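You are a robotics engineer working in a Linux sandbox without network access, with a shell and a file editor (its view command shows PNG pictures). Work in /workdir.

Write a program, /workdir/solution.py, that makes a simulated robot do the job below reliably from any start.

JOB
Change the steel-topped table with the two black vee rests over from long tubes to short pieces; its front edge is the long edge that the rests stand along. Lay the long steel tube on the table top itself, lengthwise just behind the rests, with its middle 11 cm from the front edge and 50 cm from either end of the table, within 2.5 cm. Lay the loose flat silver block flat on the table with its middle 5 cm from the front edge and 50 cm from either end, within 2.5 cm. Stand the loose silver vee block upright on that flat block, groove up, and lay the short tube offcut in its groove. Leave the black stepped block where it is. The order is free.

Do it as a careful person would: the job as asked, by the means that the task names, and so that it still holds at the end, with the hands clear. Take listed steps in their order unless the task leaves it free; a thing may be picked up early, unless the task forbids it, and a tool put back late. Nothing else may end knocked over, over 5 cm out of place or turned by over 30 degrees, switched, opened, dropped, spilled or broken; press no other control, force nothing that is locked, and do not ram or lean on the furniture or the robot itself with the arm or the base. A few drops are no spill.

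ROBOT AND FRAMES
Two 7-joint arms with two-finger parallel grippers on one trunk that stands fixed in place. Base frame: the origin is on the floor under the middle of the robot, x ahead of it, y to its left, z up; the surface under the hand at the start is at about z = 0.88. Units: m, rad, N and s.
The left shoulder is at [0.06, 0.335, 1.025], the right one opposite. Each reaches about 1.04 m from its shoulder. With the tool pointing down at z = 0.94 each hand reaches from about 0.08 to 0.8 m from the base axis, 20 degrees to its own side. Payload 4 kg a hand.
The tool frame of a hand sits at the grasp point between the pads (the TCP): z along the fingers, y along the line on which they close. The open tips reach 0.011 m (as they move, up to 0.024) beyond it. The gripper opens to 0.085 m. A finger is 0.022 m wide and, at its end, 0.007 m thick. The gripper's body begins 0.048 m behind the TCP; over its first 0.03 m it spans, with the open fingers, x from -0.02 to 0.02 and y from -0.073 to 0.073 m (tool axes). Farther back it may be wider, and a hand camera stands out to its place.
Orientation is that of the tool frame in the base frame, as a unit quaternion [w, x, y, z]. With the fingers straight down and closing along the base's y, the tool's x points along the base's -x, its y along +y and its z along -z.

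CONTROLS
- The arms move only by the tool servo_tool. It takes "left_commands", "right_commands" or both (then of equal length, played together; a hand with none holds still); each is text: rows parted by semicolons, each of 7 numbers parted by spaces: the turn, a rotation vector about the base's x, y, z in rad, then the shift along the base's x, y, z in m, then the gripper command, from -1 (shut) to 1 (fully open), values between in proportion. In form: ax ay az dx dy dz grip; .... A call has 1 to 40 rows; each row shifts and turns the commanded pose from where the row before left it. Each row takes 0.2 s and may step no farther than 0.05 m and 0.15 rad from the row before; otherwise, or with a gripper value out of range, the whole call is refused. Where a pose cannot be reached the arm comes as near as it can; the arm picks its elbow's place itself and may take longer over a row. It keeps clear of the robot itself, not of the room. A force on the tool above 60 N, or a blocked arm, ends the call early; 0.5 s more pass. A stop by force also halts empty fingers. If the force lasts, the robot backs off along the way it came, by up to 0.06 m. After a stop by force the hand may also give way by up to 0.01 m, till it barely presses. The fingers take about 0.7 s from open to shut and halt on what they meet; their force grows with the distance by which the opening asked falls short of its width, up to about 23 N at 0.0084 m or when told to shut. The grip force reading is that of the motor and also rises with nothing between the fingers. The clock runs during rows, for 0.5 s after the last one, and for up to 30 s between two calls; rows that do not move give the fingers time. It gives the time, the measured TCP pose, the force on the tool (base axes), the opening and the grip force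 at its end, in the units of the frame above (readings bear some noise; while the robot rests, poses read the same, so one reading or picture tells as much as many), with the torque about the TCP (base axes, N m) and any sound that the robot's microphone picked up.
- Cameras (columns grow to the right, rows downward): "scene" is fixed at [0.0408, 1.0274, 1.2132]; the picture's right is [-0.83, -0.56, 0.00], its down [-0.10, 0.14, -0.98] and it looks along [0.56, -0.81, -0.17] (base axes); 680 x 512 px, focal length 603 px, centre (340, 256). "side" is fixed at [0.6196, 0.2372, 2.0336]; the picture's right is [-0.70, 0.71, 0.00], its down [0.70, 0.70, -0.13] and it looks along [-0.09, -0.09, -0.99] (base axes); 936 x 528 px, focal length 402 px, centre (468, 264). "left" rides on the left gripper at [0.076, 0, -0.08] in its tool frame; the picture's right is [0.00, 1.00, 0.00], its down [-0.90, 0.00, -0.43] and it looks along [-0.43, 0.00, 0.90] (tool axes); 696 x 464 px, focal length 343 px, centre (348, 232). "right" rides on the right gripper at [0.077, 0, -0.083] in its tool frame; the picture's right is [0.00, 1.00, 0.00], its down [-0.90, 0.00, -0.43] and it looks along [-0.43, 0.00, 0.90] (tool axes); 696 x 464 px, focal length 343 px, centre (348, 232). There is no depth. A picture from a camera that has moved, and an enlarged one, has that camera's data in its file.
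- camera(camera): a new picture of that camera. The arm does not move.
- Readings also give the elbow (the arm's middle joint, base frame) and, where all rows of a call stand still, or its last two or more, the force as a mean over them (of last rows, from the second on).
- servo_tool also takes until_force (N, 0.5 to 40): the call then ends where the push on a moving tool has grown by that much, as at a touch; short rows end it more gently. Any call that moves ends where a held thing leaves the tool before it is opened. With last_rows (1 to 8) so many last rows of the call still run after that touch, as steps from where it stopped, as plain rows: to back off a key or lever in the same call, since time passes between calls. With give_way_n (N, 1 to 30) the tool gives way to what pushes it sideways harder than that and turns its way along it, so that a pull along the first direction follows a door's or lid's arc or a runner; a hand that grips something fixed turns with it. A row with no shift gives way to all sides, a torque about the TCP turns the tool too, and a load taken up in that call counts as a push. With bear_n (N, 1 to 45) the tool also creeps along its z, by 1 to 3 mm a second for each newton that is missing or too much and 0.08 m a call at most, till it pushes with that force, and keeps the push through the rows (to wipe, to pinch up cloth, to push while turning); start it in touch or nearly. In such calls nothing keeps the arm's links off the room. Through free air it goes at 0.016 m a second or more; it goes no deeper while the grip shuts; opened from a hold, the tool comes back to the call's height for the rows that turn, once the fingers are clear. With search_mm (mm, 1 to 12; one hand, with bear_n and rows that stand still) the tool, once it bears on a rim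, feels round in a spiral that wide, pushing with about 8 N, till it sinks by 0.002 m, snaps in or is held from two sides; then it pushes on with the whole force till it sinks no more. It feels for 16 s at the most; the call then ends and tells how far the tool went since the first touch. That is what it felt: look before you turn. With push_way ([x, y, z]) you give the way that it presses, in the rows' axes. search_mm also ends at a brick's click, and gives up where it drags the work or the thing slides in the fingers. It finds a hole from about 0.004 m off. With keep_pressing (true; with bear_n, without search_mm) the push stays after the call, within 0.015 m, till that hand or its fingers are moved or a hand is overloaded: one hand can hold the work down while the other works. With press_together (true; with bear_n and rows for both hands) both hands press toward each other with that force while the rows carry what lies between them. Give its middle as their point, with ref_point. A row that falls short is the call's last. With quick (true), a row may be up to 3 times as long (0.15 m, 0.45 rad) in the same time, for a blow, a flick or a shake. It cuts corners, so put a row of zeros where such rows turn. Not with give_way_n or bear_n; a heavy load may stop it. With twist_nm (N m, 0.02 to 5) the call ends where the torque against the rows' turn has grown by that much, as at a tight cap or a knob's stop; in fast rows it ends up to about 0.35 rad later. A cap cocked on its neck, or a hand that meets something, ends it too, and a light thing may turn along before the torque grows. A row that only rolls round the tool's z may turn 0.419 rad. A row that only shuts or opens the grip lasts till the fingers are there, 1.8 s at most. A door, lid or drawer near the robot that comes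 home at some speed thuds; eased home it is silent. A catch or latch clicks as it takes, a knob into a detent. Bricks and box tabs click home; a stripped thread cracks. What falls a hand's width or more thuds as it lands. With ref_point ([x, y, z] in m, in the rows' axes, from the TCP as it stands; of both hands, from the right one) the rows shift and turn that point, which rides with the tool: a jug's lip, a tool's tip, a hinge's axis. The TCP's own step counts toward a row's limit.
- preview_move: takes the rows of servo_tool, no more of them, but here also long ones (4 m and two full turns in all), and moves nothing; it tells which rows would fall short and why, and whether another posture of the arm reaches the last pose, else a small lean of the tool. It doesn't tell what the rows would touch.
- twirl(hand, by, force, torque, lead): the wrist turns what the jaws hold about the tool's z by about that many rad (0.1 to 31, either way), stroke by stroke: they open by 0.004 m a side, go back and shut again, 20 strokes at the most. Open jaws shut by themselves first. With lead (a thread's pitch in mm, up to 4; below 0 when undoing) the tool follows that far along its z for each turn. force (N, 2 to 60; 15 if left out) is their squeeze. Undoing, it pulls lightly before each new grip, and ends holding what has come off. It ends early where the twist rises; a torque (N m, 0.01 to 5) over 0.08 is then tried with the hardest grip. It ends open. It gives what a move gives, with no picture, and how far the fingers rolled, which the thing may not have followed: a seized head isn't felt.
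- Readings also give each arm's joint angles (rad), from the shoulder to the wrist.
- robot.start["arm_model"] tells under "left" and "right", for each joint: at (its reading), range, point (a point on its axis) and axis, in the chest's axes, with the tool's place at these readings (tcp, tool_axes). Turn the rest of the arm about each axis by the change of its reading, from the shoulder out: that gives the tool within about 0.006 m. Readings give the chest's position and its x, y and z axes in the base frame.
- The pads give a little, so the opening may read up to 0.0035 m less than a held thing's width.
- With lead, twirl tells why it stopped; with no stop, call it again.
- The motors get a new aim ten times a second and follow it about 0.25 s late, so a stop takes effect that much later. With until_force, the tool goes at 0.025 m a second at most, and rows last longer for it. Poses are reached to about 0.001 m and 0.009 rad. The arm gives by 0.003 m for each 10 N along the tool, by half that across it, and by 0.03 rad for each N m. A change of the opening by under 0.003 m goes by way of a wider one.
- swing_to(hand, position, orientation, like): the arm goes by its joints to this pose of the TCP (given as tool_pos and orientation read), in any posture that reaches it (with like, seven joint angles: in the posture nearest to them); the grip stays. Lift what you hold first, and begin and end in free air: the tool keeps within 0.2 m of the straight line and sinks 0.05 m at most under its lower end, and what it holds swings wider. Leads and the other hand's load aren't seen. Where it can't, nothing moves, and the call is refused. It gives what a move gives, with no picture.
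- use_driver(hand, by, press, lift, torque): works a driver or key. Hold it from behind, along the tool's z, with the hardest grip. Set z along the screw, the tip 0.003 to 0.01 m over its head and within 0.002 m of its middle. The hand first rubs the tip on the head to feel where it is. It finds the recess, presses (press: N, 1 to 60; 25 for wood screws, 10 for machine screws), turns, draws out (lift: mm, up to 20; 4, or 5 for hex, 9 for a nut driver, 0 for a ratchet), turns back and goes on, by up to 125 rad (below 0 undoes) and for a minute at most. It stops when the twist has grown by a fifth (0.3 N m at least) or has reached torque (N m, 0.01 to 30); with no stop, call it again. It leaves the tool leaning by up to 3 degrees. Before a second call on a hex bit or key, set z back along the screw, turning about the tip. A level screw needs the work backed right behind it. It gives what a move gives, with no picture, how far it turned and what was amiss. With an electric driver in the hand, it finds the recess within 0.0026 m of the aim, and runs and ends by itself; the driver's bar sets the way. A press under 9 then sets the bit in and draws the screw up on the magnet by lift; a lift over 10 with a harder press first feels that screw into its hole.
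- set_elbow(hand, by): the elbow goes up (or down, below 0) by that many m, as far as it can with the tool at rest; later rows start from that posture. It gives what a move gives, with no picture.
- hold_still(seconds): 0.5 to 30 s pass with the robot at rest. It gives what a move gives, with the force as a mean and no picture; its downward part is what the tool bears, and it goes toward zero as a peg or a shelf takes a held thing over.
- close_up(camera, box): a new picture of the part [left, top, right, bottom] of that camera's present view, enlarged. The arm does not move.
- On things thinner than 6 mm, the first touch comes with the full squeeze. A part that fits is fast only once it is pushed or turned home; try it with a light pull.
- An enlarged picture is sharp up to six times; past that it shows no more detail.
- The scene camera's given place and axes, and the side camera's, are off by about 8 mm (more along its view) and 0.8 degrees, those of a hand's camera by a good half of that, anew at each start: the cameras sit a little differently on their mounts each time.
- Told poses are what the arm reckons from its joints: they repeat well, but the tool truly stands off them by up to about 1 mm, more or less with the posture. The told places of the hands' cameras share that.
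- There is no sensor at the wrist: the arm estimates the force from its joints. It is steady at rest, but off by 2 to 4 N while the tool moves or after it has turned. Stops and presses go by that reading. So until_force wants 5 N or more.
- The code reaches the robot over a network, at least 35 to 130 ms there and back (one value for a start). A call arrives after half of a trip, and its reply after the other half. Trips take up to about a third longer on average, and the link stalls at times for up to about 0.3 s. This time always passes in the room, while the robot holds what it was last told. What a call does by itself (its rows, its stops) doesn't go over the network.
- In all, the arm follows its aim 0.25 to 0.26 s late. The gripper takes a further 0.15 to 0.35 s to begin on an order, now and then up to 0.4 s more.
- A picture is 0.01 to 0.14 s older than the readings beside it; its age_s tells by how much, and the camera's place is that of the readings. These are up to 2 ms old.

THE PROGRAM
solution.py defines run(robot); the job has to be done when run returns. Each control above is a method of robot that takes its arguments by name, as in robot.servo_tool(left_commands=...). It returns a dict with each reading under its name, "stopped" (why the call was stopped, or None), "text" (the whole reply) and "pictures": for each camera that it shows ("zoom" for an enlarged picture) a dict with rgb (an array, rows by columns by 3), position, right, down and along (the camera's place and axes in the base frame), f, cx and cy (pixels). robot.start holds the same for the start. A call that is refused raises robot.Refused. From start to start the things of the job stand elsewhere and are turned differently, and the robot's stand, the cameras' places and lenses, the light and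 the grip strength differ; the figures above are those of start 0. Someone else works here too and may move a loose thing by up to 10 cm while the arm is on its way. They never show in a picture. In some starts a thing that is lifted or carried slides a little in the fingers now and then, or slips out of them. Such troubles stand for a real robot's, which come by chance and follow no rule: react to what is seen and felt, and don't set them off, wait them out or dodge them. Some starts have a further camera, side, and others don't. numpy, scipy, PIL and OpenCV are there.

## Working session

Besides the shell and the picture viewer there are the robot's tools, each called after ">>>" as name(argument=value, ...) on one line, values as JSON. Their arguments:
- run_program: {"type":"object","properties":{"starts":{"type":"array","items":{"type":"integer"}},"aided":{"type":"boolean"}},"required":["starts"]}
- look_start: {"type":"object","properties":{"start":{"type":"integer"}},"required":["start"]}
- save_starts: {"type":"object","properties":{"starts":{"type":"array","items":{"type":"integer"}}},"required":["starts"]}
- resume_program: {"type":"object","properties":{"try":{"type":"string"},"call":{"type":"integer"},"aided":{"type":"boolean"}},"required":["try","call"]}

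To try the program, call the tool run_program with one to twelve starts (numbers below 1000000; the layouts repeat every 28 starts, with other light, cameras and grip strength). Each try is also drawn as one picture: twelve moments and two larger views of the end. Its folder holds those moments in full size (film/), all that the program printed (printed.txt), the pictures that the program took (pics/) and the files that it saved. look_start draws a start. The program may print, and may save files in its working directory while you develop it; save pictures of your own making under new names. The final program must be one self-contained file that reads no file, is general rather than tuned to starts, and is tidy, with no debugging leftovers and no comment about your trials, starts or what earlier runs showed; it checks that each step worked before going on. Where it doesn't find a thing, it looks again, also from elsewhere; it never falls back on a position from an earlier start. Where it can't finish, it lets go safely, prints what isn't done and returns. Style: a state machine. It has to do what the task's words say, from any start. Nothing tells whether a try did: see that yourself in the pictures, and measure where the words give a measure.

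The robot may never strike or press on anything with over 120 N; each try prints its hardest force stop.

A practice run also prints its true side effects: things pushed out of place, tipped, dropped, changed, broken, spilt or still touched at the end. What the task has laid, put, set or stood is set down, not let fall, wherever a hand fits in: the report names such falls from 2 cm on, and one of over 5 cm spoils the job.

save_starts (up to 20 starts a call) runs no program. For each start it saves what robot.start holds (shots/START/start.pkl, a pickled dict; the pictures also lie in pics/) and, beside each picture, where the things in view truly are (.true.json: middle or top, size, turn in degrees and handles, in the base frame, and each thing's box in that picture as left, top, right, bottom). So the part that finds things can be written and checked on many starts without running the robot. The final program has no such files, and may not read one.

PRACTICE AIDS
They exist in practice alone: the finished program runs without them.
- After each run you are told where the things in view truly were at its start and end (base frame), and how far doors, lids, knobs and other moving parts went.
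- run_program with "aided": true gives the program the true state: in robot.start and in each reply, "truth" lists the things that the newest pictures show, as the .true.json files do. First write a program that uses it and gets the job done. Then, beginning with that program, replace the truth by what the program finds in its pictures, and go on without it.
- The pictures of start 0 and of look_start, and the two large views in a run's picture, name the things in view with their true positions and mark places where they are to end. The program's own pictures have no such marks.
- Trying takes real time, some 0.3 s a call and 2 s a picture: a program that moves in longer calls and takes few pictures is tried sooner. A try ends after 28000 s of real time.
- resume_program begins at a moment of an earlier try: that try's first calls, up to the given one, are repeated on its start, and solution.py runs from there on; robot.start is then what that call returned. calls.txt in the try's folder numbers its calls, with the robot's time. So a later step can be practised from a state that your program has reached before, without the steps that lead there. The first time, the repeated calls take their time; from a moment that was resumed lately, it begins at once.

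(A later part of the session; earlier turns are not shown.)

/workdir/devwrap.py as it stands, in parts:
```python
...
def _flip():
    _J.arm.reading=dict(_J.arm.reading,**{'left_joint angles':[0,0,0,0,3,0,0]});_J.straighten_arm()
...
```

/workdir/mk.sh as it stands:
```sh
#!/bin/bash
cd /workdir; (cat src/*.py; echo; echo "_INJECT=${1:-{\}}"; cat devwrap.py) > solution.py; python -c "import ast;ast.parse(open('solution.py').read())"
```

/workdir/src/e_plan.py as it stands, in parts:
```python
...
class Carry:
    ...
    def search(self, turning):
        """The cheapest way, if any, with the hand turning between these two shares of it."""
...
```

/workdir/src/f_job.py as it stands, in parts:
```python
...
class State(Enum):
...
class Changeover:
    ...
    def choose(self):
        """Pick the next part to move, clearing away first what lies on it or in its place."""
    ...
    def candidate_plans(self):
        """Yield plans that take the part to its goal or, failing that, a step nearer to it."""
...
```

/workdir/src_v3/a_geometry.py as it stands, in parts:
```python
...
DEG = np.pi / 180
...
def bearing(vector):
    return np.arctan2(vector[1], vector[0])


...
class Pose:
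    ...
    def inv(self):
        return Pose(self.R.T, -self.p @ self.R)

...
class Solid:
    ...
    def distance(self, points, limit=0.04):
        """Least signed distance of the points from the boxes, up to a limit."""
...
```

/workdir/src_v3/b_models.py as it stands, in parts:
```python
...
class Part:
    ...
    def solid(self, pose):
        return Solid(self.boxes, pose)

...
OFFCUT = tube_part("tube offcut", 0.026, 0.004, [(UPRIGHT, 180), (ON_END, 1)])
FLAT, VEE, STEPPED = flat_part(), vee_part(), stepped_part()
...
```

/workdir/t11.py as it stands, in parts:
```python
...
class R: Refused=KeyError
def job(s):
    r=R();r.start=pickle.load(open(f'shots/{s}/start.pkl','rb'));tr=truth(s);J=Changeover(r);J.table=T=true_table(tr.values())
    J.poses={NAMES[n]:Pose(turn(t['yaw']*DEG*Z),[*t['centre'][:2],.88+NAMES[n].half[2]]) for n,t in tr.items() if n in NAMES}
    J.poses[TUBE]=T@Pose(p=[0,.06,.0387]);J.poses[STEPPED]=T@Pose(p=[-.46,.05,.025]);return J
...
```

```bash
cd /workdir && cat devwrap.py; cat src/d_arm.py; sed -n 320,342p src/f_job.py
```

```text
import pickle as _pk, time as _time, traceback as _tb
np.set_printoptions(suppress=True, precision=4, linewidth=200)
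_N={'long tube':'long tube','flat block':'setup block','vee block':'vee block','tube offcut':'tube offcut','stepped block':'step block'}
import os as _os,re as _re
_S=[''];_START=int(_re.search(r'start(\d+)',_os.getcwd()+'/start0')[1]);_ALL=globals().get('_INJECT',{}).get(_START,[]);_DROP=[x for x in _ALL if len(x)==2];_FAKE=[x for x in _ALL if len(x)==3]
def _mv(p,dx,dy,yaw=0):
    _J.remember(p,_J.poses[p].nudged(np.r_[_J.table.R@(dx,dy,0),0,0,yaw*DEG]))
    if p is RESTS_ON.get(_J.part): _J.goals=_J.goal_poses(_J.part)
def _flip():
    _J.arm.reading=dict(_J.arm.reading,**{'left_joint angles':[0,0,0,0,3,0,0]});_J.straighten_arm()
class _Rec:
    def __init__(s,robot):
        s._r=robot;s.start=robot.start;s.Refused=robot.Refused;s.last=robot.start;s.truth=robot.start.get('truth');s.n=0;s.pics=open('pics.pkl','wb');s.k=0
    def __getattr__(s,name):
        def f(**kw):
            s.n+=1
            if name=='servo_tool' and _DROP and _S[0]=='CARRY' and _J.part.name==_DROP[0][0]:
                rows=kw['left_commands'].split(';');a=_DROP.pop(0)[1];k=int(a*len(rows)) if abs(a)<=1 else int(np.abs(_J.table.inv()(_J.arm.pose.p+np.cumsum([[float(x) for x in r.split()[3:6]] for r in rows],0))[:,0]*1e3-a).argmin())-3;k=max(k,0);rows=(rows+['0 0 0 0 0 0 -1']*5)[:k+2]
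                rows[k:]=[' '.join(x.split()[:6]+[str(min(1,2*(_J.arm.opening+.005)/.0853-1))]) for x in rows[k:]]
                s._r.servo_tool(left_commands=';'.join(rows));g=rows[-1].split()[-1];note('! injected drop');s.n+=1
                kw=dict(left_commands=';'.join([f'0 0 0 0 0 .012 {g}']*4+['0 0 0 0 0 0 -1']*6))
            try: r=getattr(s._r,name)(**kw)
            except s.Refused as e: note('  REFUSED',name,e);raise
            s.truth=r.get('truth') or s.truth
            if 'left_tool_pos' in r:
                s.last=r;T=_J.table or Pose()
                note(f'  #{s.n}',name[:5],r['t'],(T.inv()(r['left_tool_pos'])*1e3).round(1),'F',r['left_wrist_force'],'w',r['left_grip_width'],r['left_finger_force'],np.round(r['left_joint angles'],1),(r['stopped'] or '')[:110],*[l for l in r['text'].split('\n') if 'sound' in l or 'hear' in l])
            elif name=='preview_move':
                if 'short' in r['text']: note('  preview',r['text'][:300])
            elif r['pictures']:
                _pk.dump((list(r['pictures'].values())[0],{**{k:v for k,v in s.last.items() if k!='pictures'},'truth':s.truth}),s.pics);s.pics.flush();note('  pic',s.k);s.k+=1
            return r
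        return f
def note(*words):
    if words[0]=='STATE':
        _S[0]=words[1]
        if _FAKE and _FAKE[0][0]==words[1] and _FAKE[0][1] in str(words[2]):
            c=_FAKE.pop(0)[2];note('! fake',c);exec(c)
    T=_J.table or Pose();o=[];tr=None
    for w in words:
        if isinstance(w,Part):
            tr=[t for t in _R.truth or [] if t['name']==_N[w.name]];w=w.name
        if isinstance(w,Pose):
            q=T.inv()@w;w=f'{(q.p*1e3).round(1)} yaw {bearing(q.R[:,0])/DEG:.1f} tilt {np.arccos(np.clip(abs(q.R[2,2]),-1,1))/DEG:.0f}'
        o.append(w)
    if tr and words[0]!='plan': o+=['TRUE',(T.inv()(tr[0]['centre'])*1e3).round(1),(tr[0]['yaw']+135+180)%360-180,tr[0]['tilt']]
    if words[0]!='seen': print(*o,file=_F,flush=True)
def run(robot):
    global _J,_R,_F
    _F=open('log.txt','w');_R=_Rec(robot);_J=Changeover(_R);t=_time.time()
    note(_os.getcwd());_J.run();note('real',_time.time()-t,'cpu',_time.process_time())


# ---------------------------------------------------------------------------- moving

class Arm:
    """One arm with its hand and camera."""

    MAX_ROWS = 40
    MAX_WRIST_TURN = 135 * DEG
    TRUNK_FRONT = 0.04
    LINK_WEIGHTS = np.array([19.4, 18.8, 9.5])  # N, lumped at the elbow, the wrist and the TCP

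    def __init__(self, robot, side):
        self.robot, self.side, self.reading = robot, side, robot.start
        model = robot.start["arm_model"][side]
        chest = Pose(np.transpose(robot.start["chest axes"]), robot.start["chest position"])
        self.shoulder, elbow, wrist = chest(model["point"])[[1, 3, 5]]
        self.upper_arm, self.forearm = length(elbow - self.shoulder), length(wrist - elbow)
        self.hand_length = length(chest(model["tcp"]) - wrist)
        self.shoulder_torque = 32.4  # N m that it can give against those weights and a load
        self.asked_opening = FULL_OPENING
        self.mount_error = None

    @property
    def pose(self):
        w, x, y, z = self.reading[self.side + "_orientation"]
        return Pose(Rotation.from_quat([x, y, z, w]).as_matrix(),
                    self.reading[self.side + "_tool_pos"])

    @property
    def opening(self):
        return self.reading[self.side + "_grip_width"]

    @property
    def force(self):
        return np.array(self.reading[self.side + "_wrist_force"])

    @property
    def is_flipped(self):
        return abs(self.reading[self.side + "_joint angles"][4]) > 110 * DEG

    def outward(self, point):
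        return bearing(point - self.shoulder)

    def wrist(self, pose):
        return pose(-self.hand_length * Z)

    def wrist_turn(self, pose):
        return wrap(heading_and_swing(pose.R)[0] - self.outward(pose.p))

    def spare_reach(self, pose):
        """Distance of the wrist from where the arm would be fully stretched or fully folded."""
        distance = length(self.wrist(pose) - self.shoulder)
        return min(self.upper_arm + self.forearm - distance, distance - 0.28)

    def posture(self, pose):
        """Elbow, wrist and TCP as seen from the shoulder, with the elbow up."""
        wrist = self.wrist(pose) - self.shoulder
        distance, along = length(wrist), unit(wrist)
        ahead = (self.upper_arm ** 2 - self.forearm ** 2 + distance ** 2) / (2 * distance)
        up = np.sqrt(max(self.upper_arm ** 2 - ahead ** 2, 0)) * unit(Z - along[2] * along)
        return np.array([ahead * along + up, wrist, pose.p - self.shoulder])

    def wrist_bend(self, pose):
        """How far the hand hangs below the forearm's line; near zero the wrist may flip over."""
        elbow, wrist, _ = self.posture(pose)
        return np.cross(unit(wrist - elbow), pose.R[:, 2]) @ unit(np.cross(Z, wrist))

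    def lifts(self, pose, weight):
        levers = length(self.posture(pose)[:, :2])
        return levers @ self.LINK_WEIGHTS + levers[2] * weight < self.shoulder_torque

    def reaches(self, pose, spare=0.008):
        return (self.spare_reach(pose) > spare and self.wrist(pose)[0] > self.TRUNK_FRONT
                and abs(self.wrist_turn(pose)) < self.MAX_WRIST_TURN)

    def between(self, start, end, shares):
        """Poses on the straight way, turning the way round that the wrist allows."""
        h0, h1 = (self.outward(pose.p) + self.wrist_turn(pose) for pose in (start, end))
        s0, s1 = (heading_and_swing(pose.R)[1] for pose in (start, end))
        return [Pose(hand_axes(h0 + t * (h1 - h0)) @ turn(s0 + t * (s1 - s0)),
                     start.p + t * (end.p - start.p)) for t in shares]

    def angle(self, start, end):
        poses = self.between(start, end, np.linspace(0, 1, 5))
        return sum(length(turn_between(a.R, b.R)) for a, b in zip(poses, poses[1:]))

    def _stations(self, way, speed, spin):
        """The pose after each row, speeding up and slowing down on each leg."""
        stations = []
        for start, end in zip([self.pose] + way, way):
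            seconds = max(length(end.p - start.p) / speed, self.angle(start, end) / spin, 0.01)
            rows = int(np.ceil(seconds / 0.2))
            pace = np.r_[0.4, np.ones(rows), 0.4] if rows > 1 else np.ones(1)
            stations += self.between(start, end, np.cumsum(pace) / pace.sum())
        return stations

    def _rows(self, stations):
        grip = np.clip(2 * self.asked_opening / FULL_OPENING - 1, -1, 1)
        twists = [a.twist_to(b) for a, b in zip([self.pose] + stations, stations)]
        rows = [" ".join(f"{value:.6f}" for value in (*t[3:], *t[:3], grip)) for t in twists]
        return {self.side + "_commands": ";".join(rows)}

    def can_follow(self, way):
        stations = []
        for start, end in zip([self.pose] + way, way):
            count = min(self.MAX_ROWS // len(way), 6)
            stations += self.between(start, end, np.arange(1, count + 1) / count)
        try:
            return "fall short" not in self.robot.preview_move(**self._rows(stations))["text"]
        except self.robot.Refused:
            return False

    def follow(self, way, speed=0.2, spin=0.6, **options):
        """Move through the poses; returns why the robot stopped early, or None."""
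        stations = self._stations(way, speed, spin)
        stations += stations[-1:]
        for first in range(0, len(stations), self.MAX_ROWS):
            rows = self._rows(stations[first:first + self.MAX_ROWS])
            self.reading = self.robot.servo_tool(**rows, **options)
            if self.reading["stopped"]:
                return self.reading["stopped"]
        return None

    def swing(self, pose):
        """Go to a pose in free air by the joints, ending with the elbow up."""
        x, y, z, w = Rotation.from_matrix(pose.R).as_quat().tolist()
        model = self.robot.start["arm_model"][self.side]
        like = np.array(model["at"])
        like[[0, 2, 4]] = np.sign(model["axis"][0][2]) * self.outward(pose.p), 0, 0
        like[6] = np.sign(model["axis"][6][2]) * self.wrist_turn(pose)
        self.reading = self.robot.swing_to(hand=self.side, position=pose.p.tolist(),
                                           orientation=[w, x, y, z], like=like.tolist())

    def raise_elbow(self):
        sag = (self.shoulder + self.posture(self.pose)[0] - self.reading[self.side + "_elbow"])[2]
        if sag > 0.008:
            self.reading = self.robot.set_elbow(hand=self.side, by=float(sag) + 0.005)

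    def set_fingers(self, opening):
        if abs(opening - self.asked_opening) > 1e-4:
            self.asked_opening = opening
            self.reading = self.robot.servo_tool(**self._rows([self.pose]))

    def look(self):
        picture = self.robot.camera(camera=self.side)["pictures"][self.side]
        view = View(picture, self.pose, self.opening)
        if self.mount_error:
            view.correct(self.mount_error)
        return view
        home = Pose(hand_axes(-side * 50 * DEG), idle.shoulder + (0.18, 0.21 * side, 0))
        idle.swing(at_height(home, height))
        self.arm.swing(next(viewpoints(self.arm, table((0, REST_Y, 0.03)), self.solids(), 0.24)))
        return State.SURVEY

    def look_around(self):
        """Raise both hands and look for the table in another direction."""
        if not self.glances:
            raise Stuck("the table cannot be found")
        aside, lean = np.array(self.glances.pop(0)) * DEG
        self.first_views = []
        for arm in self.arms if self.table is None else [self.arm]:
            raised = at_height(arm.pose, NOMINAL_TABLE_HEIGHT + 0.35)
            arm.follow([raised])
            arm.swing(Pose(hand_axes(arm.outward(raised.p) + aside, lean), raised.p))
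            self.first_views.append(arm.look())
        return State.ORIENT

    def survey(self):
        """Picture the whole front strip; measure the camera's mounting, the table and the parts."""
        views = [self.arm.look()]
        for x, count in ((0.39, 3), (-0.39, 3), (0, 1)):
            views += self.views_of(self.table((x, REST_Y, 0.01)), count, skip=int(x == 0))
```

```bash
cd /workdir && grep -n "_INJECT=" solution.py; grep -E "^plan|injected|^sighting|^in hand" runs/019_start55/log.txt | cut -c1-200 | head -40; echo; grep -B6 -A3 "injected" runs/019_start55/log.txt | cut -c1-200
```

```text
2017:_INJECT={44:[('flat block',-265)],45:[('flat block',-135),('vee block',150)],46:[('vee block',235)],51:[('flat block',-230),('vee block',200)],52:[('flat block',-170),('vee block',170)],53:[('flat block',-300),('tube offcut',200)],54:[('flat block',-245),('vee block',300)],55:[('vee block',245),('tube offcut',100)]}
sighting long tube [-0.2 59.8 39. ] yaw 0.0 tilt 0 0.88 3.5 TRUE [ 0.6 60.9 40.3] 0.0 0
sighting flat block [-389.7   31.8   12.5] yaw 125.0 tilt 0 0.82 3.0 TRUE [-389.8   32.8   13.3] 125.0 0
sighting vee block [446.   46.   22.5] yaw 56.7 tilt 0 0.73 3.3 TRUE [446.   46.6  23.3] -123.0 0
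sighting stepped block [-458.5   49.8   25. ] yaw -0.0 tilt 0 0.77 2.5
sighting tube offcut [349.9  21.8  12.5] yaw -0.0 tilt 0 0.78 3.4 TRUE [349.9  22.6  13.3] 0.0 0
plan long tube [ 0.  97.5 12.5] yaw -0.0 tilt 0 pick [-0.2 59.8 55.8] yaw -180.0 tilt 0 0.025 0.047 pull 0.0 
sighting long tube [-0.2 59.8 36.9] yaw 0.0 tilt 0 0.88 0.4 TRUE [ 0.6 60.9 40.3] 0.0 0
sighting long tube [ 0.1 97.4 10.9] yaw -0.0 tilt 0 0.8 1.7 TRUE [ 0.6 97.7 13.3] 0.0 0
sighting flat block [-389.6   32.    12.5] yaw 124.9 tilt 0 0.78 2.0 TRUE [-389.8   32.8   13.3] 125.0 0
sighting stepped block [-458.4   49.9   25. ] yaw 0.1 tilt 0 0.74 1.3 TRUE [-459.8   50.6   26.3] 90.0 0
plan flat block [ 0.  38.  12.5] yaw 180.0 tilt 0 pick [-386.3   27.3   27. ] yaw 124.9 tilt 30 0.05 0.072 pull 0.05 
sighting flat block [-389.6   31.9   12.5] yaw 125.1 tilt 0 0.85 1.0 TRUE [-389.8   32.8   13.3] 125.0 0
in hand flat block [-341.9   44.7   31. ] yaw 125.0 tilt 1 0.98 [-0.0008 -0.      0.0028  0.      0.0245 -0.    ] TRUE [-342.4   44.8   34.3] 125.0 0
in hand flat block [-1.4 36.8 27.1] yaw -179.7 tilt 3 0.94 [-0.0031 -0.0004  0.0055  0.      0.0269 -0.    ] TRUE [-1.6 37.6 29.3] -180.0 2
sighting flat block [-0.3 37.8 12.5] yaw -179.9 tilt 0 0.87 1.0 TRUE [-0.9 39.7 13.3] -180.0 0
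sighting vee block [446.   45.8  22.5] yaw 56.8 tilt 0 0.72 2.0 TRUE [446.   46.6  23.3] -123.0 0
sighting tube offcut [350.   21.5  12.5] yaw 0.1 tilt 0 0.82 2.0 TRUE [349.9  22.6  13.3] 0.0 0
plan vee block [-0.3 37.8 47.5] yaw 90.1 tilt 0 pick [445.4  44.9  30.9] yaw 56.8 tilt 22 0.05 0.072 pull 0.0 
sighting vee block [445.9  45.9  22.5] yaw 56.7 tilt 0 0.83 1.0 TRUE [446.   46.6  23.3] -123.0 0
in hand vee block [444.6  44.7  40.4] yaw 56.8 tilt 1 0.91 [-0.0015  0.0002  0.0018 -0.     -0.0181  0.    ] TRUE [444.6  46.6  43.3] -123.0 0
! injected drop
sighting flat block [-1.1 38.2 12.5] yaw 180.0 tilt 0 0.85 1.5 TRUE [-0.9 39.7 13.3] -180.0 0
sighting tube offcut [350.8  21.7  12.5] yaw 0.3 tilt 0 0.24 5.0 TRUE [ -61.7  -56.4 -865.7] 155.0 72
sighting vee block [317.1  46.6  22.5] yaw 71.7 tilt 0 0.76 5.0 TRUE [318.1  47.4  23.3] -108.0 0
sighting flat block [-1.1 38.1 12.5] yaw -179.9 tilt 0 0.87 1.6 TRUE [-0.9 39.7 13.3] -180.0 0
sighting vee block [317.1  46.6  22.5] yaw 71.8 tilt 0 0.76 5.0 TRUE [318.1  47.4  23.3] -108.0 0
sighting tube offcut [228.6  65.3  12.5] yaw 87.7 tilt 0 0.42 3.5 TRUE [ -61.7  -56.4 -865.7] 155.0 72
sighting flat block [-1.3 38.3 12.5] yaw 180.0 tilt 0 0.92 1.3 TRUE [-0.9 39.7 13.3] -180.0 0
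sighting vee block [317.   46.5  22.5] yaw 71.9 tilt 0 0.79 5.0 TRUE [318.1  47.4  23.3] -108.0 0
sighting tube offcut [229.   61.1  12.5] yaw 88.7 tilt 0 0.47 4.2 TRUE [ -61.7  -56.4 -865.7] 155.0 72
sighting flat block [-1.  38.4 12.5] yaw -179.9 tilt 0 0.74 4.9 TRUE [-0.9 39.7 13.3] -180.0 0
sighting vee block [317.5  46.7  22.5] yaw 71.9 tilt 0 0.76 5.0 TRUE [318.1  47.4  23.3] -108.0 0
sighting tube offcut [279.1 148.9  16.6] yaw 0.9 tilt 2 0.43 4.7 TRUE [ -61.7  -56.4 -865.7] 155.0 72
sighting flat block [-1.  38.5 12.5] yaw -179.9 tilt 0 0.8 4.7 TRUE [-0.9 39.7 13.3] -180.0 0
sighting tube offcut [-79.7 150.6  70.9] yaw -179.4 tilt 1 0.42 4.6 TRUE [ -61.7  -56.4 -865.7] 155.0 72
sighting stepped block [-458.7   49.4   25. ] yaw -0.0 tilt 0 0.73 5.0 TRUE [-459.8   50.6   26.3] 90.0 0
sighting tube offcut [-444.2   56.2   62.9] yaw 121.2 tilt 56 0.46 4.8 TRUE [ -61.7  -56.4 -865.7] 155.0 72
plan vee block [-1.  38.5 47.5] yaw 90.1 tilt 0 pick [317.5  46.7  30.2] yaw 71.9 tilt 0 0.05 0.072 pull 0.0 
sighting vee block [317.3  46.6  22.5] yaw 71.9 tilt 0 0.85 1.0 TRUE [318.1  47.4  23.3] -108.0 0
in hand vee block [316.8  45.5  37.2] yaw 71.9 tilt 0 0.9 [-0.0008  0.0002  0.0053 -0.      0.0087 -0.    ] TRUE [317.3  46.6  38.3] -108.0 0

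STATE LIFT vee block
  #92 servo 170.4 [444.3  44.5  51. ] F [-0.4, 0.4, -9.2] w 0.0502 36.5 [ 0.8  0.3 -0.2  2.1 -0.2  0.5  0.6] 
lifted -0.0002
  pic 21
in hand vee block [444.6  44.7  40.4] yaw 56.8 tilt 1 0.91 [-0.0015  0.0002  0.0018 -0.     -0.0181  0.    ] TRUE [444.6  46.6  43.3] -123.0 0
STATE CARRY vee block
! injected drop
  #95 servo 177.6 [297.2  52.7 126. ] F [2.1, -0.6, 0.1] w 0.0 29.6 [ 0.8  0.1  0.1  2.  -0.1  0.7  0.2]  heard: thud
STATE RELEASE vee block
  #96 servo 179.6 [297.   23.2 195.3] F [-0.7, 2.1, -0.8] w 0.0 29.9 [ 0.8 -0.   0.1  1.9 -0.   0.9  0.1] 
```

```bash
cd /workdir && grep -E "^plan|injected|^sighting|^in hand" runs/019_start52/log.txt | cut -c1-200 | head -40; echo; grep -B4 -A2 "injected" runs/019_start52/log.txt | cut -c1-200; cat t11.py; cat sim.py | head -80
```

```text
sighting long tube [ 0.6 60.1 38.5] yaw -0.0 tilt 0 0.83 3.8 TRUE [ 0.  59.8 38.8] 0.0 0
sighting flat block [-370.2   40.1   12.5] yaw -179.4 tilt 0 0.75 3.0 TRUE [-370.5   40.5   11.8] 1.0 0
sighting vee block [369.7 101.   22.5] yaw 147.4 tilt 0 0.77 3.6 TRUE [370.6 100.4  21.8] 147.0 0
sighting stepped block [-458.5   50.    25. ] yaw 0.0 tilt 0 0.68 2.8 TRUE [-459.6   50.5   24.8] 90.0 0
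sighting tube offcut [242.   12.7  12.5] yaw 3.3 tilt 0 0.76 4.5 TRUE [241.8  12.9  11.8] 3.0 0
plan long tube [ 0.  97.5 12.5] yaw 0.0 tilt 0 pick [ 0.6 60.1 55.4] yaw 180.0 tilt 0 0.025 0.047 pull 0.0 
sighting long tube [ 0.6 59.9 36.5] yaw -0.0 tilt 0 0.89 0.4 TRUE [ 0.  59.8 38.8] 0.0 0
sighting long tube [-1.9 97.2  8.9] yaw -0.0 tilt 1 0.76 1.7 TRUE [-2.1 97.3 11.8] 0.0 0
sighting flat block [-370.4   40.2   12.5] yaw -179.5 tilt 0 0.73 2.0 TRUE [-370.5   40.5   11.8] 1.0 0
sighting stepped block [-458.4   49.9   25. ] yaw 0.5 tilt 0 0.71 2.0 TRUE [-459.6   50.5   24.8] 90.0 0
plan flat block [ 0.  38.  12.5] yaw 180.0 tilt 0 pick [-364.6   40.2   27. ] yaw -179.5 tilt 30 0.05 0.072 pull 0.03 
sighting flat block [-369.7   40.5   12.5] yaw -179.2 tilt 0 0.85 1.0 TRUE [-370.5   40.5   11.8] 1.0 0
in hand flat block [-340.7   46.9   30.5] yaw -178.9 tilt 0 0.94 [-0.002  -0.      0.0021  0.      0.0037 -0.    ] TRUE [-341.5   46.8   32.8] 1.0 0
! injected drop
sighting stepped block [-458.5   49.6   25. ] yaw -0.1 tilt 0 0.76 1.0 TRUE [-459.6   50.5   24.8] 90.0 0
sighting flat block [-344.3   73.2   12.5] yaw 120.7 tilt 0 0.77 3.6 TRUE [-344.3   73.7   11.8] 121.0 180
plan flat block [-290.    42.    12.5] yaw 180.0 tilt 0 pick [-334.6   56.8   31.3] yaw 120.7 tilt 30 0.05 0.072 pull 0.0 park
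sighting flat block [-344.5   73.1   12.5] yaw 120.9 tilt 0 0.84 1.0 TRUE [-344.3   73.7   11.8] 121.0 180
in hand flat block [-345.4   72.7   27.8] yaw 121.1 tilt 1 0.93 [-0.0012  0.0001  0.0034 -0.      0.0196  0.    ] TRUE [-345.8   72.3   29.8] 121.0 180
in hand flat block [-290.1   42.1   34. ] yaw -179.8 tilt 1 0.9 [-0.0001  0.0002 -0.0014 -0.     -0.0394 -0.    ] TRUE [-291.3   41.8   34.8] -180.0 180
sighting flat block [-289.9   40.9   12.5] yaw 179.9 tilt 0 0.77 1.0 TRUE [-290.6   41.1   12.8] -180.0 179
sighting flat block [-290.6   40.8   12.5] yaw 179.7 tilt 0 0.75 2.0 TRUE [-290.6   41.1   12.8] -180.0 179
plan flat block [ 0.  50.  12.5] yaw 180.0 tilt 0 pick [-290.6   39.6   20.4] yaw 89.7 tilt 15 0.075 0.085 pull 0.01 
sighting flat block [-291.1   41.    12.5] yaw 179.6 tilt 0 0.85 1.0 TRUE [-290.6   41.1   12.8] -180.0 179
in hand flat block [-282.1   43.8   54.9] yaw 179.7 tilt 0 0.95 [-0.0008  0.0002  0.0017  0.     -0.0078 -0.    ] TRUE [-282.9   44.6   55.8] -180.0 180
in hand flat block [ 0.  49.  31.6] yaw 179.6 tilt 1 0.93 [-0.0003 -0.      0.0007 -0.     -0.0014  0.    ] TRUE [-0.  49.9 32.8] -180.0 179
sighting flat block [-0.2 51.3 12.5] yaw -179.6 tilt 0 0.85 1.0 TRUE [-0.  51.4 11.8] -180.0 180
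sighting vee block [369.8 100.7  22.5] yaw 147.3 tilt 0 0.77 1.8 TRUE [370.6 100.4  21.8] 147.0 0
sighting tube offcut [242.2  12.3  12.5] yaw 3.3 tilt 0 0.77 2.0 TRUE [241.8  12.9  11.8] 3.0 0
plan vee block [-0.2 51.3 47.5] yaw 90.4 tilt 0 pick [369.5 100.2  30.1] yaw 57.3 tilt 30 0.055 0.077 pull 0.0 
sighting vee block [370.  100.5  22.5] yaw 147.4 tilt 0 0.81 1.0 TRUE [370.6 100.4  21.8] 147.0 0
in hand vee block [369.2  99.8  38. ] yaw 147.4 tilt 1 0.82 [-0.0021  0.      0.0034 -0.     -0.0069  0.    ] TRUE [369.2 100.4  40.8] 147.0 0
! injected drop
sighting flat block [-0.5 50.9 12.5] yaw -179.6 tilt 0 0.72 2.7 TRUE [-0.  51.4 11.8] -180.0 180
sighting tube offcut [247.   -6.2  12.5] yaw -0.5 tilt 0 0.29 5.0 TRUE [ 192.  -275.5 -868.2] 142.0 147
sighting vee block [243.8  62.3  25. ] yaw -94.1 tilt 90 0.31 4.4 TRUE [ 205.1   75.2 -855.2] 80.0 90
sighting flat block [-0.3 50.8 12.5] yaw -179.5 tilt 0 0.71 5.0 TRUE [-0.  51.4 11.8] -180.0 180
sighting vee block [186.3   0.4  25. ] yaw -42.5 tilt 90 0.32 4.8 TRUE [ 205.1   75.2 -855.2] 80.0 90
sighting tube offcut [ 16.6 122.3  12.5] yaw -0.4 tilt 0 0.51 2.9 TRUE [ 192.  -275.5 -868.2] 142.0 147
sighting flat block [-0.5 50.5 12.5] yaw -179.2 tilt 0 0.64 1.5 TRUE [-0.  51.4 11.8] -180.0 180

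lifted -0.0009
  pic 15
in hand flat block [-340.7   46.9   30.5] yaw -178.9 tilt 0 0.94 [-0.002  -0.      0.0021  0.      0.0037 -0.    ] TRUE [-341.5   46.8   32.8] 1.0 0
STATE CARRY flat block
! injected drop
  #70 servo 125.6 [-207.9   54.4  141. ] F [1.4, -0.8, 0.6] w 0.0 27.7 [ 0.6  0.8  0.9  1.  -0.3  1.1 -0.7] 
STATE RELEASE flat block
--
lifted 0.0006
  pic 34
in hand vee block [369.2  99.8  38. ] yaw 147.4 tilt 1 0.82 [-0.0021  0.      0.0034 -0.     -0.0069  0.    ] TRUE [369.2 100.4  40.8] 147.0 0
STATE CARRY vee block
! injected drop
  #149 servo 268.7 [215.5  53.9 144.4] F [-0.1, -1.3, -0.6] w 0.0 27.0 [-0.1  0.8 -1.1  1.2  0.2  1.5  1.5] 
STATE RELEASE vee block
from dev import *
class R: Refused=KeyError
def job(s):
    r=R();r.start=pickle.load(open(f'shots/{s}/start.pkl','rb'));tr=truth(s);J=Changeover(r);J.table=T=true_table(tr.values())
    J.poses={NAMES[n]:Pose(turn(t['yaw']*DEG*Z),[*t['centre'][:2],.88+NAMES[n].half[2]]) for n,t in tr.items() if n in NAMES}
    J.poses[TUBE]=T@Pose(p=[0,.06,.0387]);J.poses[STEPPED]=T@Pose(p=[-.46,.05,.025]);return J
if __name__=='__main__':
  for s in map(int,sys.argv[1:]):
    J=job(s);arm=J.arm;T=J.table;o=f'{s}'
    for _ in range(7):
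        t=time.time()
        if J.choose() is State.INSPECT: break
        p=next(J.candidate_plans(),None)
        if p is None: o+=' NONE';break
        g=p.grasp;a=p.start@g.hold;b=p.goal@g.hold
        vp=list(itertools.islice(viewpoints(arm,p.start.p,J.solids()),2))[-1]
        if not next(free_ways(arm,vp,hover(a),g.opening,J.solids()),None): o+=' NOWAY'
        J.poses[p.part]=p.goal
        if not next(free_ways(arm,hover(b),vp,g.loose,J.solids()),None): o+=' NOBACK'
        if p.part is TUBE: o+=f' x{T.inv()(p.goal.p)[0]*1e3:.0f} c{g.cost:.1f}';continue
        o+=f' |{"PARK"*J.parking} w{g.width*1e3:.0f}/{g.opening*1e3:.0f} l{np.arcsin(a.R[2,0])/DEG:.0f} p{length(p.pull)*1e3:.0f} c{g.cost:.1f} b{min(arm.wrist_bend(a),arm.wrist_bend(b)):.1f} up{(max(x.p[2] for x in p.way)-a.p[2])*1e3:.0f} n{len(p.way)} r{min(clearance(x(hand_points(g.width)),J.obstacles(p.part)[:1]) for x in p.way[2:-2] or p.way)*1e3:.0f} v{min(T.inv()(x(g.hold.inv().p))[1] for x in p.way[2:])*1e3:.0f} {time.time()-t:.0f}s'
        if p.part is OFFCUT: o+=f' lift {release_lift(b,g,J.surroundings(OFFCUT))*1e3:.0f}'
    print(o,flush=True)
from t11 import *
def boxc(P,b):
    lo,hi=np.array(b,np.float32).reshape(3,2).T;d=np.concatenate([P-lo,hi-P],1);d[:,2]=1;k=d.argmin(1);return d.min(1),np.r_[-np.eye(3),np.eye(3)][k]
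def contacts(P):
    out=[];u,v,z=P.T
    for b in [TABLE_TOP,(-.5,.5,.1505,.4,-.1,.019),(-.5,.5,.1605,.4,-.1,.08),(.418,.487,.105,.19,-.1,.019),(.427,.478,.117,.167,-.1,.15)]+[r[:4]+(-.1,r[5]) for r in RESTS+REST_PLATES]:
        i=np.flatnonzero((z<b[5])&(v>b[2])&(v<b[3])&(u>b[0])&(u<b[1])&(z>b[4]))
        if len(i):
            d,n=boxc(P[i],b)
            if b[5]==.04:
                g=(.021+abs(v[i]-.06)-z[i])*.707;m=g<d;d=np.where(m,g,d);n[m]=np.c_[0*g,-np.sign(v[i]-.06),0*g+1][m]*.707;i,d,n=i[d>0],d[d>0],n[d>0]
            out.append((i,d,n))
    r=np.hypot(v-.0975,z-.0125);i=np.flatnonzero((r<.0125)&(abs(u)<.31))
    d=.0125-r[i];n=unit(np.c_[0*d,v[i]-.0975,z[i]-.0125]);e=.31-abs(u[i]);m=e<d;d[m]=e[m];n[m]=np.outer(np.sign(u[i][m]),X);out.append((i,d,n))
    return [np.concatenate(x) for x in zip(*out)]
def drop(part,poses,vel,mu=.6,T=1.0,dt=4e-4):
    B=np.vstack([Solid([np.c_[-part.half,part.half].ravel()]).surface(.0085)]).astype(np.float32);K=len(B);N=len(poses);m=part.weight/9.81;h=part.half**2;I=m/3*(h.sum()-h)
    p=np.array([x.p for x in poses]);R=np.array([x.R for x in poses]);v=np.array(vel,float);w=0*v
    for _ in range(int(T/dt)):
        r=(B@R.astype(np.float32).transpose(0,2,1));i,d,n=contacts((r+p[:,None].astype(np.float32)).reshape(-1,3));b=i//K;r=r.reshape(-1,3)[i]
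        c=np.bincount(b,minlength=N)[b];pv=v[b]+np.cross(w[b],r);vn=(pv*n).sum(1);fn=np.maximum(4e4*d-330*vn,0)/c;vt=pv-vn[:,None]*n
        F=fn[:,None]*n-unit(vt)*np.minimum(mu*fn,450*length(vt)/c)[:,None];M=np.cross(r,F);S=lambda A:np.stack([np.bincount(b,A[:,k],N) for k in range(3)],1)
        v+=dt*(S(F)/m-9.81*Z);w+=dt*np.einsum('nij,nj->ni',R,np.einsum('nji,nj->ni',R,S(M))/I);p+=dt*v;R=turn(dt*w)@R
    return [Pose(a,b) for a,b in zip(R,p)]
def kind(q):
    z=q.R[2,2];return 'floor' if q.p[2]<0 else 'up' if z>.99 else 'over' if z<-.7 else 'side' if abs(z)<.1 else 'tilt'
def natural(layouts):
    out={FLAT:[],VEE:[]}
    for s in layouts:
        J=job(s);T=J.table
        while J.choose() is not State.INSPECT and not J.is_placed(VEE):
            p=next(J.candidate_plans())
            if p.part in out: out[p.part].append((s,[T.inv()@w@p.grasp.hold.inv() for w in p.way]))
            J.poses[p.part]=p.goal
    return {k.name:v for k,v in out.items()}
def sample(ways,n,rng,speed=1):
    P=[]
    for s,W in ways:
        D=np.r_[0,np.cumsum(length(np.diff([w.p for w in W],axis=0)))]
        for d in (np.arange(n)+rng.uniform(size=n))/n*min(.26,D[-1]-.07):
            k=np.searchsorted(D,d)-1;tw=W[k].twist_to(W[k+1]);P.append((s,d,W[k].nudged(tw*(d-D[k])/(D[k+1]-D[k])+rng.normal(0,1,6)*([.002,.002,0]+[.03]*3)),tw[:3]/.2*speed))
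    return P
if __name__=='__main__':
    tag=sys.argv[1];N=natural(range(int(tag[-1]),28,2));res={}
    for part in (FLAT,VEE):
        P=sample(N[part.name],26,np.random.default_rng(0))
        for mu in (.55,):
            Q=drop(part,[x[2] for x in P],[x[3] for x in P],mu);res[part.name,mu]=(P,Q)
            print(tag,part.name,mu,*[dict(sorted(Counter(kind(q) for x,q in zip(P,Q) if (x[1]<.16)==e).items())) for e in (True,False)],flush=True)
    res['ways']=N;pickle.dump(res,open(f'cache/drop_{tag}.pkl','wb'))
```

```bash
cd /workdir && export OMP_NUM_THREADS=1 && cat > t36.py <<'E'
from t11 import *
for s in map(int,sys.argv[1:]):
    J=job(s);T=J.table
    while J.choose() is not State.INSPECT:
        t=time.time();p=next(J.candidate_plans(),None)
        if p is None: print(s,'NONE',J.part.name);break
        if p.part is VEE:
            off=OFFCUT.solid(J.poses[OFFCUT]);o=[]
            for w in p.way:
                q=w@p.grasp.hold.inv();L=q(VEE.points);h=L[:,2].min()-T.p[2]
                o.append((T.inv()(q.p)[:2]*1e3,h*1e3,off.distance(L-h*Z)*1e3))
            bad=[x for x in o if x[2]<6]
            print(s,'vee',(T.inv()(p.start.p)[:2]*1e3).round(),'off',(T.inv()(J.poses[OFFCUT].p)[:2]*1e3).round(),round(bearing((T.inv()@J.poses[OFFCUT]).R[:,0])/DEG),'n',len(o),'bad',' '.join(f'({x[0][0]:.0f},{x[0][1]:.0f},h{x[1]:.0f},g{x[2]:.0f})' for x in bad),flush=True)
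        if J.parking: print(s,'park',p.part.name)
        J.poses[p.part]=p.goal
E
(python t36.py $(seq 0 2 27) > /tmp/a.txt &  python t36.py $(seq 1 2 27) > /tmp/b.txt; wait); sort -n /tmp/a.txt /tmp/b.txt; sed -n 1,75p src/b_models.py
```

```text
0 vee [372.  81.] off [463.  43.] 162 n 24 bad 
1 vee [361. 111.] off [451.  68.] 71 n 36 bad 
2 vee [390.  81.] off [396.  20.] 17 n 28 bad 
3 vee [390.  81.] off [465.  69.] 0 n 32 bad 
4 vee [362. 108.] off [350.  23.] 0 n 18 bad 
5 vee [458.  69.] off [362.  80.] -15 n 31 bad (413,54,h44,g-2) (391,54,h44,g-7) (369,54,h44,g-8)
6 vee [452.  38.] off [350.  22.] 0 n 30 bad (325,66,h44,g4) (303,54,h44,g-5)
7 vee [385.  53.] off [299.  10.] -2 n 33 bad (349,54,h52,g3) (328,54,h44,g-2) (323,54,h44,g-3) (318,54,h44,g-3) (312,54,h44,g-3) (307,54,h44,g-3) (302,54,h44,g-1) (297,54,h44,g1) (292,54,h40,g3) (280,54,h43,g3) (258,54,h58,g3)
8 vee [449.  37.] off [385.  89.] -81 n 31 bad (428,42,h76,g1) (406,42,h80,g-6) (385,42,h76,g-4) (376,42,h61,g-4)
9 vee [435.  23.] off [343.  74.] -85 n 22 bad (380,54,h44,g-2) (359,54,h44,g-8) (338,54,h44,g-8) (317,54,h44,g-8)
10 vee [372. 107.] off [394.  17.] -167 n 31 bad 
11 vee [468.  47.] off [351. 130.] 178 n 34 bad 
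12 vee [443.  72.] off [350.  23.] 0 n 22 bad (322,54,h44,g-3) (300,54,h44,g-3)
13 vee [432.  36.] off [345.  39.] -98 n 32 bad (371,54,h44,g-8) (349,54,h44,g-8) (327,54,h44,g-7) (305,54,h44,g1)
14 vee [437.  70.] off [340.  71.] -91 n 21 bad (372,54,h44,g-5) (350,54,h44,g-7) (328,54,h44,g-8) (306,54,h44,g-4)
15 vee [441.  26.] off [355.  91.] -48 n 22 bad 
16 vee [439.  37.] off [350.  23.] 0 n 29 bad (325,66,h44,g4) (304,54,h44,g-4)
17 vee [452.  24.] off [356.  78.] -82 n 32 bad (384,54,h44,g-7) (363,54,h44,g-8) (342,54,h44,g-8) (320,54,h44,g-2)
18 vee [448.  36.] off [350.  22.] 0 n 22 bad (405,54,h44,g4) (384,66,h40,g5) (320,66,h44,g4) (299,54,h44,g0)
19 vee [362. 113.] off [350.  22.] 0 n 27 bad (318,66,h44,g5) (297,54,h44,g0)
20 vee [434.  53.] off [355.  67.] -67 n 26 bad (401,54,h40,g1) (380,54,h44,g-8) (359,54,h44,g-8) (338,54,h44,g-8) (317,54,h44,g-3)
21 vee [356.  94.] off [468.  32.] -141 n 29 bad 
22 park tube offcut
22 vee [437.  25.] off [396. 106.] -105 n 33 bad 
23 vee [390.  79.] off [350.  22.] 0 n 32 bad (323,66,h44,g4) (302,54,h44,g-3)
24 vee [371. 101.] off [242.  14.] 3 n 36 bad (281,54,h44,g-0) (259,54,h58,g-0) (237,54,h62,g-0) (216,54,h62,g1) (194,54,h62,g2)
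25 vee [451.  56.] off [360.  58.] 168 n 25 bad (417,54,h40,g4) (395,54,h44,g-7) (373,54,h44,g-8) (351,54,h44,g-8) (329,54,h44,g-7) (307,54,h44,g2)
26 vee [382.  59.] off [468.  38.] 17 n 35 bad 
27 vee [446.  46.] off [350.  22.] 0 n 22 bad (339,66,h40,g4) (318,54,h44,g-5) (297,54,h44,g2)


# ---------------------------------------------------------------------------- the table
# Table frame: origin on the top at the middle of the front edge, x along that edge, y into the
# table, z up.

NOMINAL_TABLE_HEIGHT = 0.88
TABLE_TOP = (-0.5, 0.5, 0.0, 0.45, -0.06, 0.0)
STRIP_DEPTH = 0.15  # loose things can only lie in front of the fixtures
REST_X, REST_Y, REST_HALF_WIDTH, REST_HEIGHT, REST_SEAT = 0.2, 0.06, 0.025, 0.04, 0.0387
GROOVE_DEPTH = 0.019
RESTS, REST_PLATES = (
    [(x - half, x + half, REST_Y - REST_HALF_WIDTH, REST_Y + REST_HALF_WIDTH, 0, height)
     for x in (-REST_X, REST_X)] for half, height in ((0.02, REST_HEIGHT), (0.032, 0.003)))
STATIONS = [box for x in (-0.35, -0.08, 0.17, 0.37)
            for box in ((x - 0.05, x + 0.05, 0.1505, 0.3, 0, 0.019),
                        (x - 0.025, x + 0.025, 0.1605, 0.2, 0.02, 0.079))]
FEET = [(-0.245, -0.195, 0.17, 0.23, 0, 0.008), (0.255, 0.305, 0.14, 0.2, 0, 0.008),
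        (0.418, 0.487, 0.105, 0.19, 0, 0.019),
        (0.04, 0.06, 0.11, 0.15, 0, 0.019), (-0.44, -0.42, 0.12, 0.16, 0, 0.019)]  # slide rails
UPRIGHTS = [
    (0.427, 0.478, 0.117, 0.167, 0, 0.148), (0.446, 0.458, 0.088, 0.12, 0.098, 0.112),  # end stop
    (0.028, 0.085, 0.145, 0.21, 0, 0.15), (0.04, 0.06, 0.111, 0.15, 0.075, 0.097),  # middle slide
    (-0.452, -0.395, 0.152, 0.21, 0, 0.175), (-0.44, -0.42, 0.118, 0.16, 0.095, 0.12),  # end slide
    (0.257, 0.301, 0.185, 0.21, 0, 0.14), (0.269, 0.289, 0.13, 0.19, 0.1, 0.128),  # sensors
    (-0.228, -0.208, 0.15, 0.21, 0.1, 0.128),
    (-0.5, 0.5, 0.21, 0.45, 0, 0.21), (-0.8, 0.8, 0.42, 0.6, 0, 1.2)]  # rear clamps and fence
PLATES = REST_PLATES + STATIONS + FEET
FIXTURES = ([step for rest in RESTS for step in grooved(rest, GROOVE_DEPTH)] + PLATES
            + [np.add(box, (-0.002, 0.002) * 3) for box in UPRIGHTS])
TABLE_OUTLINE = Outline(
    edge((-0.5, 0.0015, 0), (0.5, 0.0015, 0), 0.008)
    + [sample for x in (-0.498, 0.498) for sample in edge((x, 0, 0), (x, 0.2, 0), 0.008)]
    + [sample for box in RESTS + PLATES for sample in box_edges(box, 0.012)
       if sample[0][1] < 0.21])


# ---------------------------------------------------------------------------- the hand

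FULL_OPENING = 0.0853
PAD_HALF_WIDTH, PAD_LENGTH = 0.011, 0.0375
CAMERA_PLACE = (0.076, 0, -0.08)
HAND_BODY = [(-0.03, 0.03, -0.04, 0.04, -0.09, -0.06), (-0.041, 0.041, -0.041, 0.041, -0.25, -0.09),
             (-0.054, -0.04, -0.018, 0.018, -0.115, -0.074),
             (0.04, 0.096, -0.022, 0.022, -0.115, -0.072), (0.04, 0.082, -0.045, 0.045, -0.157, -0.133)]


def tip_reach(opening):
    """How far the finger tips stand beyond the TCP; they swing on an arc as they close."""
    return np.sqrt(0.057 ** 2 - (opening / 2 - 0.006) ** 2) - 0.033


def finger_boxes(opening):
    inner, tip = opening / 2, tip_reach(opening)
    links = [(0.011, inner, inner + 0.007, tip - 0.007, tip),
             (0.011, inner, inner + 0.012, tip - 0.036, tip - 0.007),
             (0.014, inner, inner + 0.02, tip - 0.044, tip - 0.036),
             (0.02, inner - 0.004, inner + 0.034, tip - 0.06, tip - 0.044),
             (0.022, 0.0, max(inner + 0.034, 0.054 + 0.45 * inner), -0.09, -0.044)]
    return [(-half, half, side * y0, side * y1, z0, z1)
            for half, y0, y1, z0, z1 in links for side in (-1, 1)]


@lru_cache(maxsize=None)
def hand_points(opening):
    fingers = finger_boxes(opening)
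    return np.vstack([Solid(fingers[:4]).surface(0.0045), Solid(fingers[4:]).surface(0.011),
                      Solid(HAND_BODY).surface(0.016)])


def hand_axes(heading, lean=0.0):
    """Fingers down with the camera toward `heading`, then the tips swung that way by `lean`."""
    return turn(heading * Z) @ np.diag([1.0, -1, -1]) @ turn(lean * Y)
```

```bash
cd /workdir && export OMP_NUM_THREADS=1 && cat > t37.py <<'E'
import glob,re
for f in sorted(glob.glob('runs/*/log.txt')):
    L=open(f).read().split('\n');st=None
    for i,l in enumerate(L):
        if l.startswith('STATE'):
            w=l.split()
            if w[1]=='RELEASE' and st and st[1] in('LIFT','CARRY','AIM') and not any('injected' in x for x in L[si:i]):
                plan=[x for x in L[:i] if x.startswith('plan')][-1]
                nxt=[x for x in L[i:] if x.startswith('sighting '+' '.join(w[2:]))][:1]
                print(f[5:-8],st[1],w[2],re.search(r'pick (\[.*?\])',plan)[1] if 'pick' in plan else '', nxt and nxt[0].split('TRUE')[-1])
            st=w;si=i
E
python t37.py; grep -n "OFFCUT =\|^FLAT\|^VEE\|^TUBE" -A2 src/b_models.py | head -30
```

```text
008_start10 CARRY flat [-383.3   38.1   21.6]  [-296.    36.2   12.2] -150.0 0
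012_start16 CARRY vee [438.7  35.8  30.2]  [204.7  61.7  59.6] 88.0 90
012_start21 CARRY vee [354.5  93.   30. ]  [357.1  66.7  21.6] 171.0 0
013_start25 CARRY vee [451.4  54.7  32. ]  [429.9  49.5  22.3] -74.0 0
013_start27 LIFT vee [304.1  25.3  29.3]  [302.5  25.8  22.5] -83.0 0
014_start31 CARRY vee [389.4  79.9  30. ]  [283.9  35.   27.7] 43.0 90
015_start41 CARRY vee [324.9  54.9  29.1]  [290.2  54.5  33.7] -146.0 21
016_start57 CARRY vee [358.  106.2  29.3]  [301.4  47.7  21.9] -177.0 0
127:TUBE_RADIUS = 0.0125
128-
129-
--
162:TUBE = tube_part("long tube", 0.31, 0.008, [(UPRIGHT, 180)])
163:OFFCUT = tube_part("tube offcut", 0.026, 0.004, [(UPRIGHT, 180), (ON_END, 1)])
164:FLAT, VEE, STEPPED = flat_part(), vee_part(), stepped_part()
165-GROOVE_SEAT = VEE.half[2] - GROOVE_DEPTH + TUBE_RADIUS * np.sqrt(2)
```

```bash
cd /workdir && grep -l "DRAG" runs/*/log.txt runs/*/printed.txt; ls runs | tail -30; cat t35.py; ls -t *.py | head -8
```

```text
015_start35
015_start37
015_start39
015_start40
015_start41
016_start42
016_start43
016_start49
016_start50
016_start57
016_start60
016_start61
016_start68
017_start35
017_start39
017_start44
017_start45
017_start46
017_start47
017_start48
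017_start88
018_start68
019_start44
019_start45
019_start46
019_start51
019_start52
019_start53
019_start54
019_start55
from sim import *
def fallen(tag,part,i):
    P,Q=pickle.load(open(f'cache/drop_{tag}.pkl','rb'))[part.name,.55];J=job(P[i][0]);q=Q[i]
    for p in ORDER[:ORDER.index(part)]: J.poses[p]=min(J.goal_poses(p),key=lambda g:g[1])[0]
    J.poses[part]=J.table@q;return J,q,P[i][0]
if __name__=='__main__':
  for i in eval(sys.argv[3]):
    part=eval(sys.argv[2]);J,q,s=fallen(sys.argv[1],part,i);arm=J.arm;T=J.table
    if kind(q)=='floor' or any(p is not TUBE for p in J.near(part,T@q,0)): continue
    o=f'{sys.argv[1]} {i} L{s} {kind(q)} {(q.p*1e3).round()} y{bearing(q.R[:,0])/DEG:.0f} n{q.R[:,2].round(2)}:';t=time.time()
    for n in range(1,5):
        J.choose();p=next(J.candidate_plans(),None)
        if p is None:
            d=next(drags(arm,J.part,J.poses[J.part],J.surroundings(J.part)),None)
            if d is None: o+=' NONE';n=0;break
            o+=f' DRAG{(d[1]@T.R*1e3).round()[:2]}';q=J.poses[J.part];J.poses[J.part]=Pose(turn(bearing(q.R[:,0])*Z),(*(q.p+d[1])[:2],.88+part.half[2]));continue
        g=p.grasp;a=p.start@g.hold;b=p.goal@g.hold;q=T.inv()@p.goal;J.poses[p.part]=p.goal
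        o+=f' |w{g.width*1e3:.0f} l{np.arcsin(a.R[2,0])/DEG:.0f}>{np.arcsin(b.R[2,0])/DEG:.0f} c{g.cost:.1f} u{q.p[0]*1e3:.0f}'
        if J.is_placed(part): break
    print(n,re.sub(' +',' ',o),f'{time.time()-t:.0f}s',flush=True)
t37.py
t36.py
solution.py
devwrap.py
t35.py
t34.py
sim.py
t33.py
```

```bash
cd /workdir && ls runs/018_start68; cat runs/018_start68/printed.txt | head -20; python - <<'E'
s=open('devwrap.py').read()
if '_noplan' not in s:
    s=s.replace("def _flip():","def _noplan():\n    _J.just_found.add(_J.part);_J.candidate_plans=lambda:(delattr(_J,'candidate_plans'),iter(()))[1]\ndef _flip():")
    open('devwrap.py','w').write(s)
E
./mk.sh "{100:[('APPROACH','flat','_noplan()')],101:[('APPROACH','flat','_noplan()'),('APPROACH','vee','_noplan()')]}"
```

```text
calls.txt
film
film.png
pics
printed.txt
solution.py
touch [ 0.0001 -0.0004  0.0011] [-0.5  0.1  1.2]
[-3.1  0.7 11.1]
None [ 0.77781746  7.00035713 10.8       ] [ 0.0006 -0.0074  0.001 ]
10 [ 0.     -0.0057  0.    ] 0.0
touch [-0.0001  0.0003  0.0008] [0.9 0.7 1.7]
[-5.6  2.  20.6]
None [-7.28319985  1.06066017 18.6       ] [0.0091 0.0025 0.001 ]
20 [0.0085 0.0028 0.    ] -1.0
touch [-0.0003 -0.0005  0.0008] [-0.1  0.1  1.4]
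[-9.3  3.4 32.5]
None [12.09152596 -3.46482323 32.4       ] [-0.0062  0.0046  0.0008]
32 [-0.0141  0.0028  0.    ] 1.0
```

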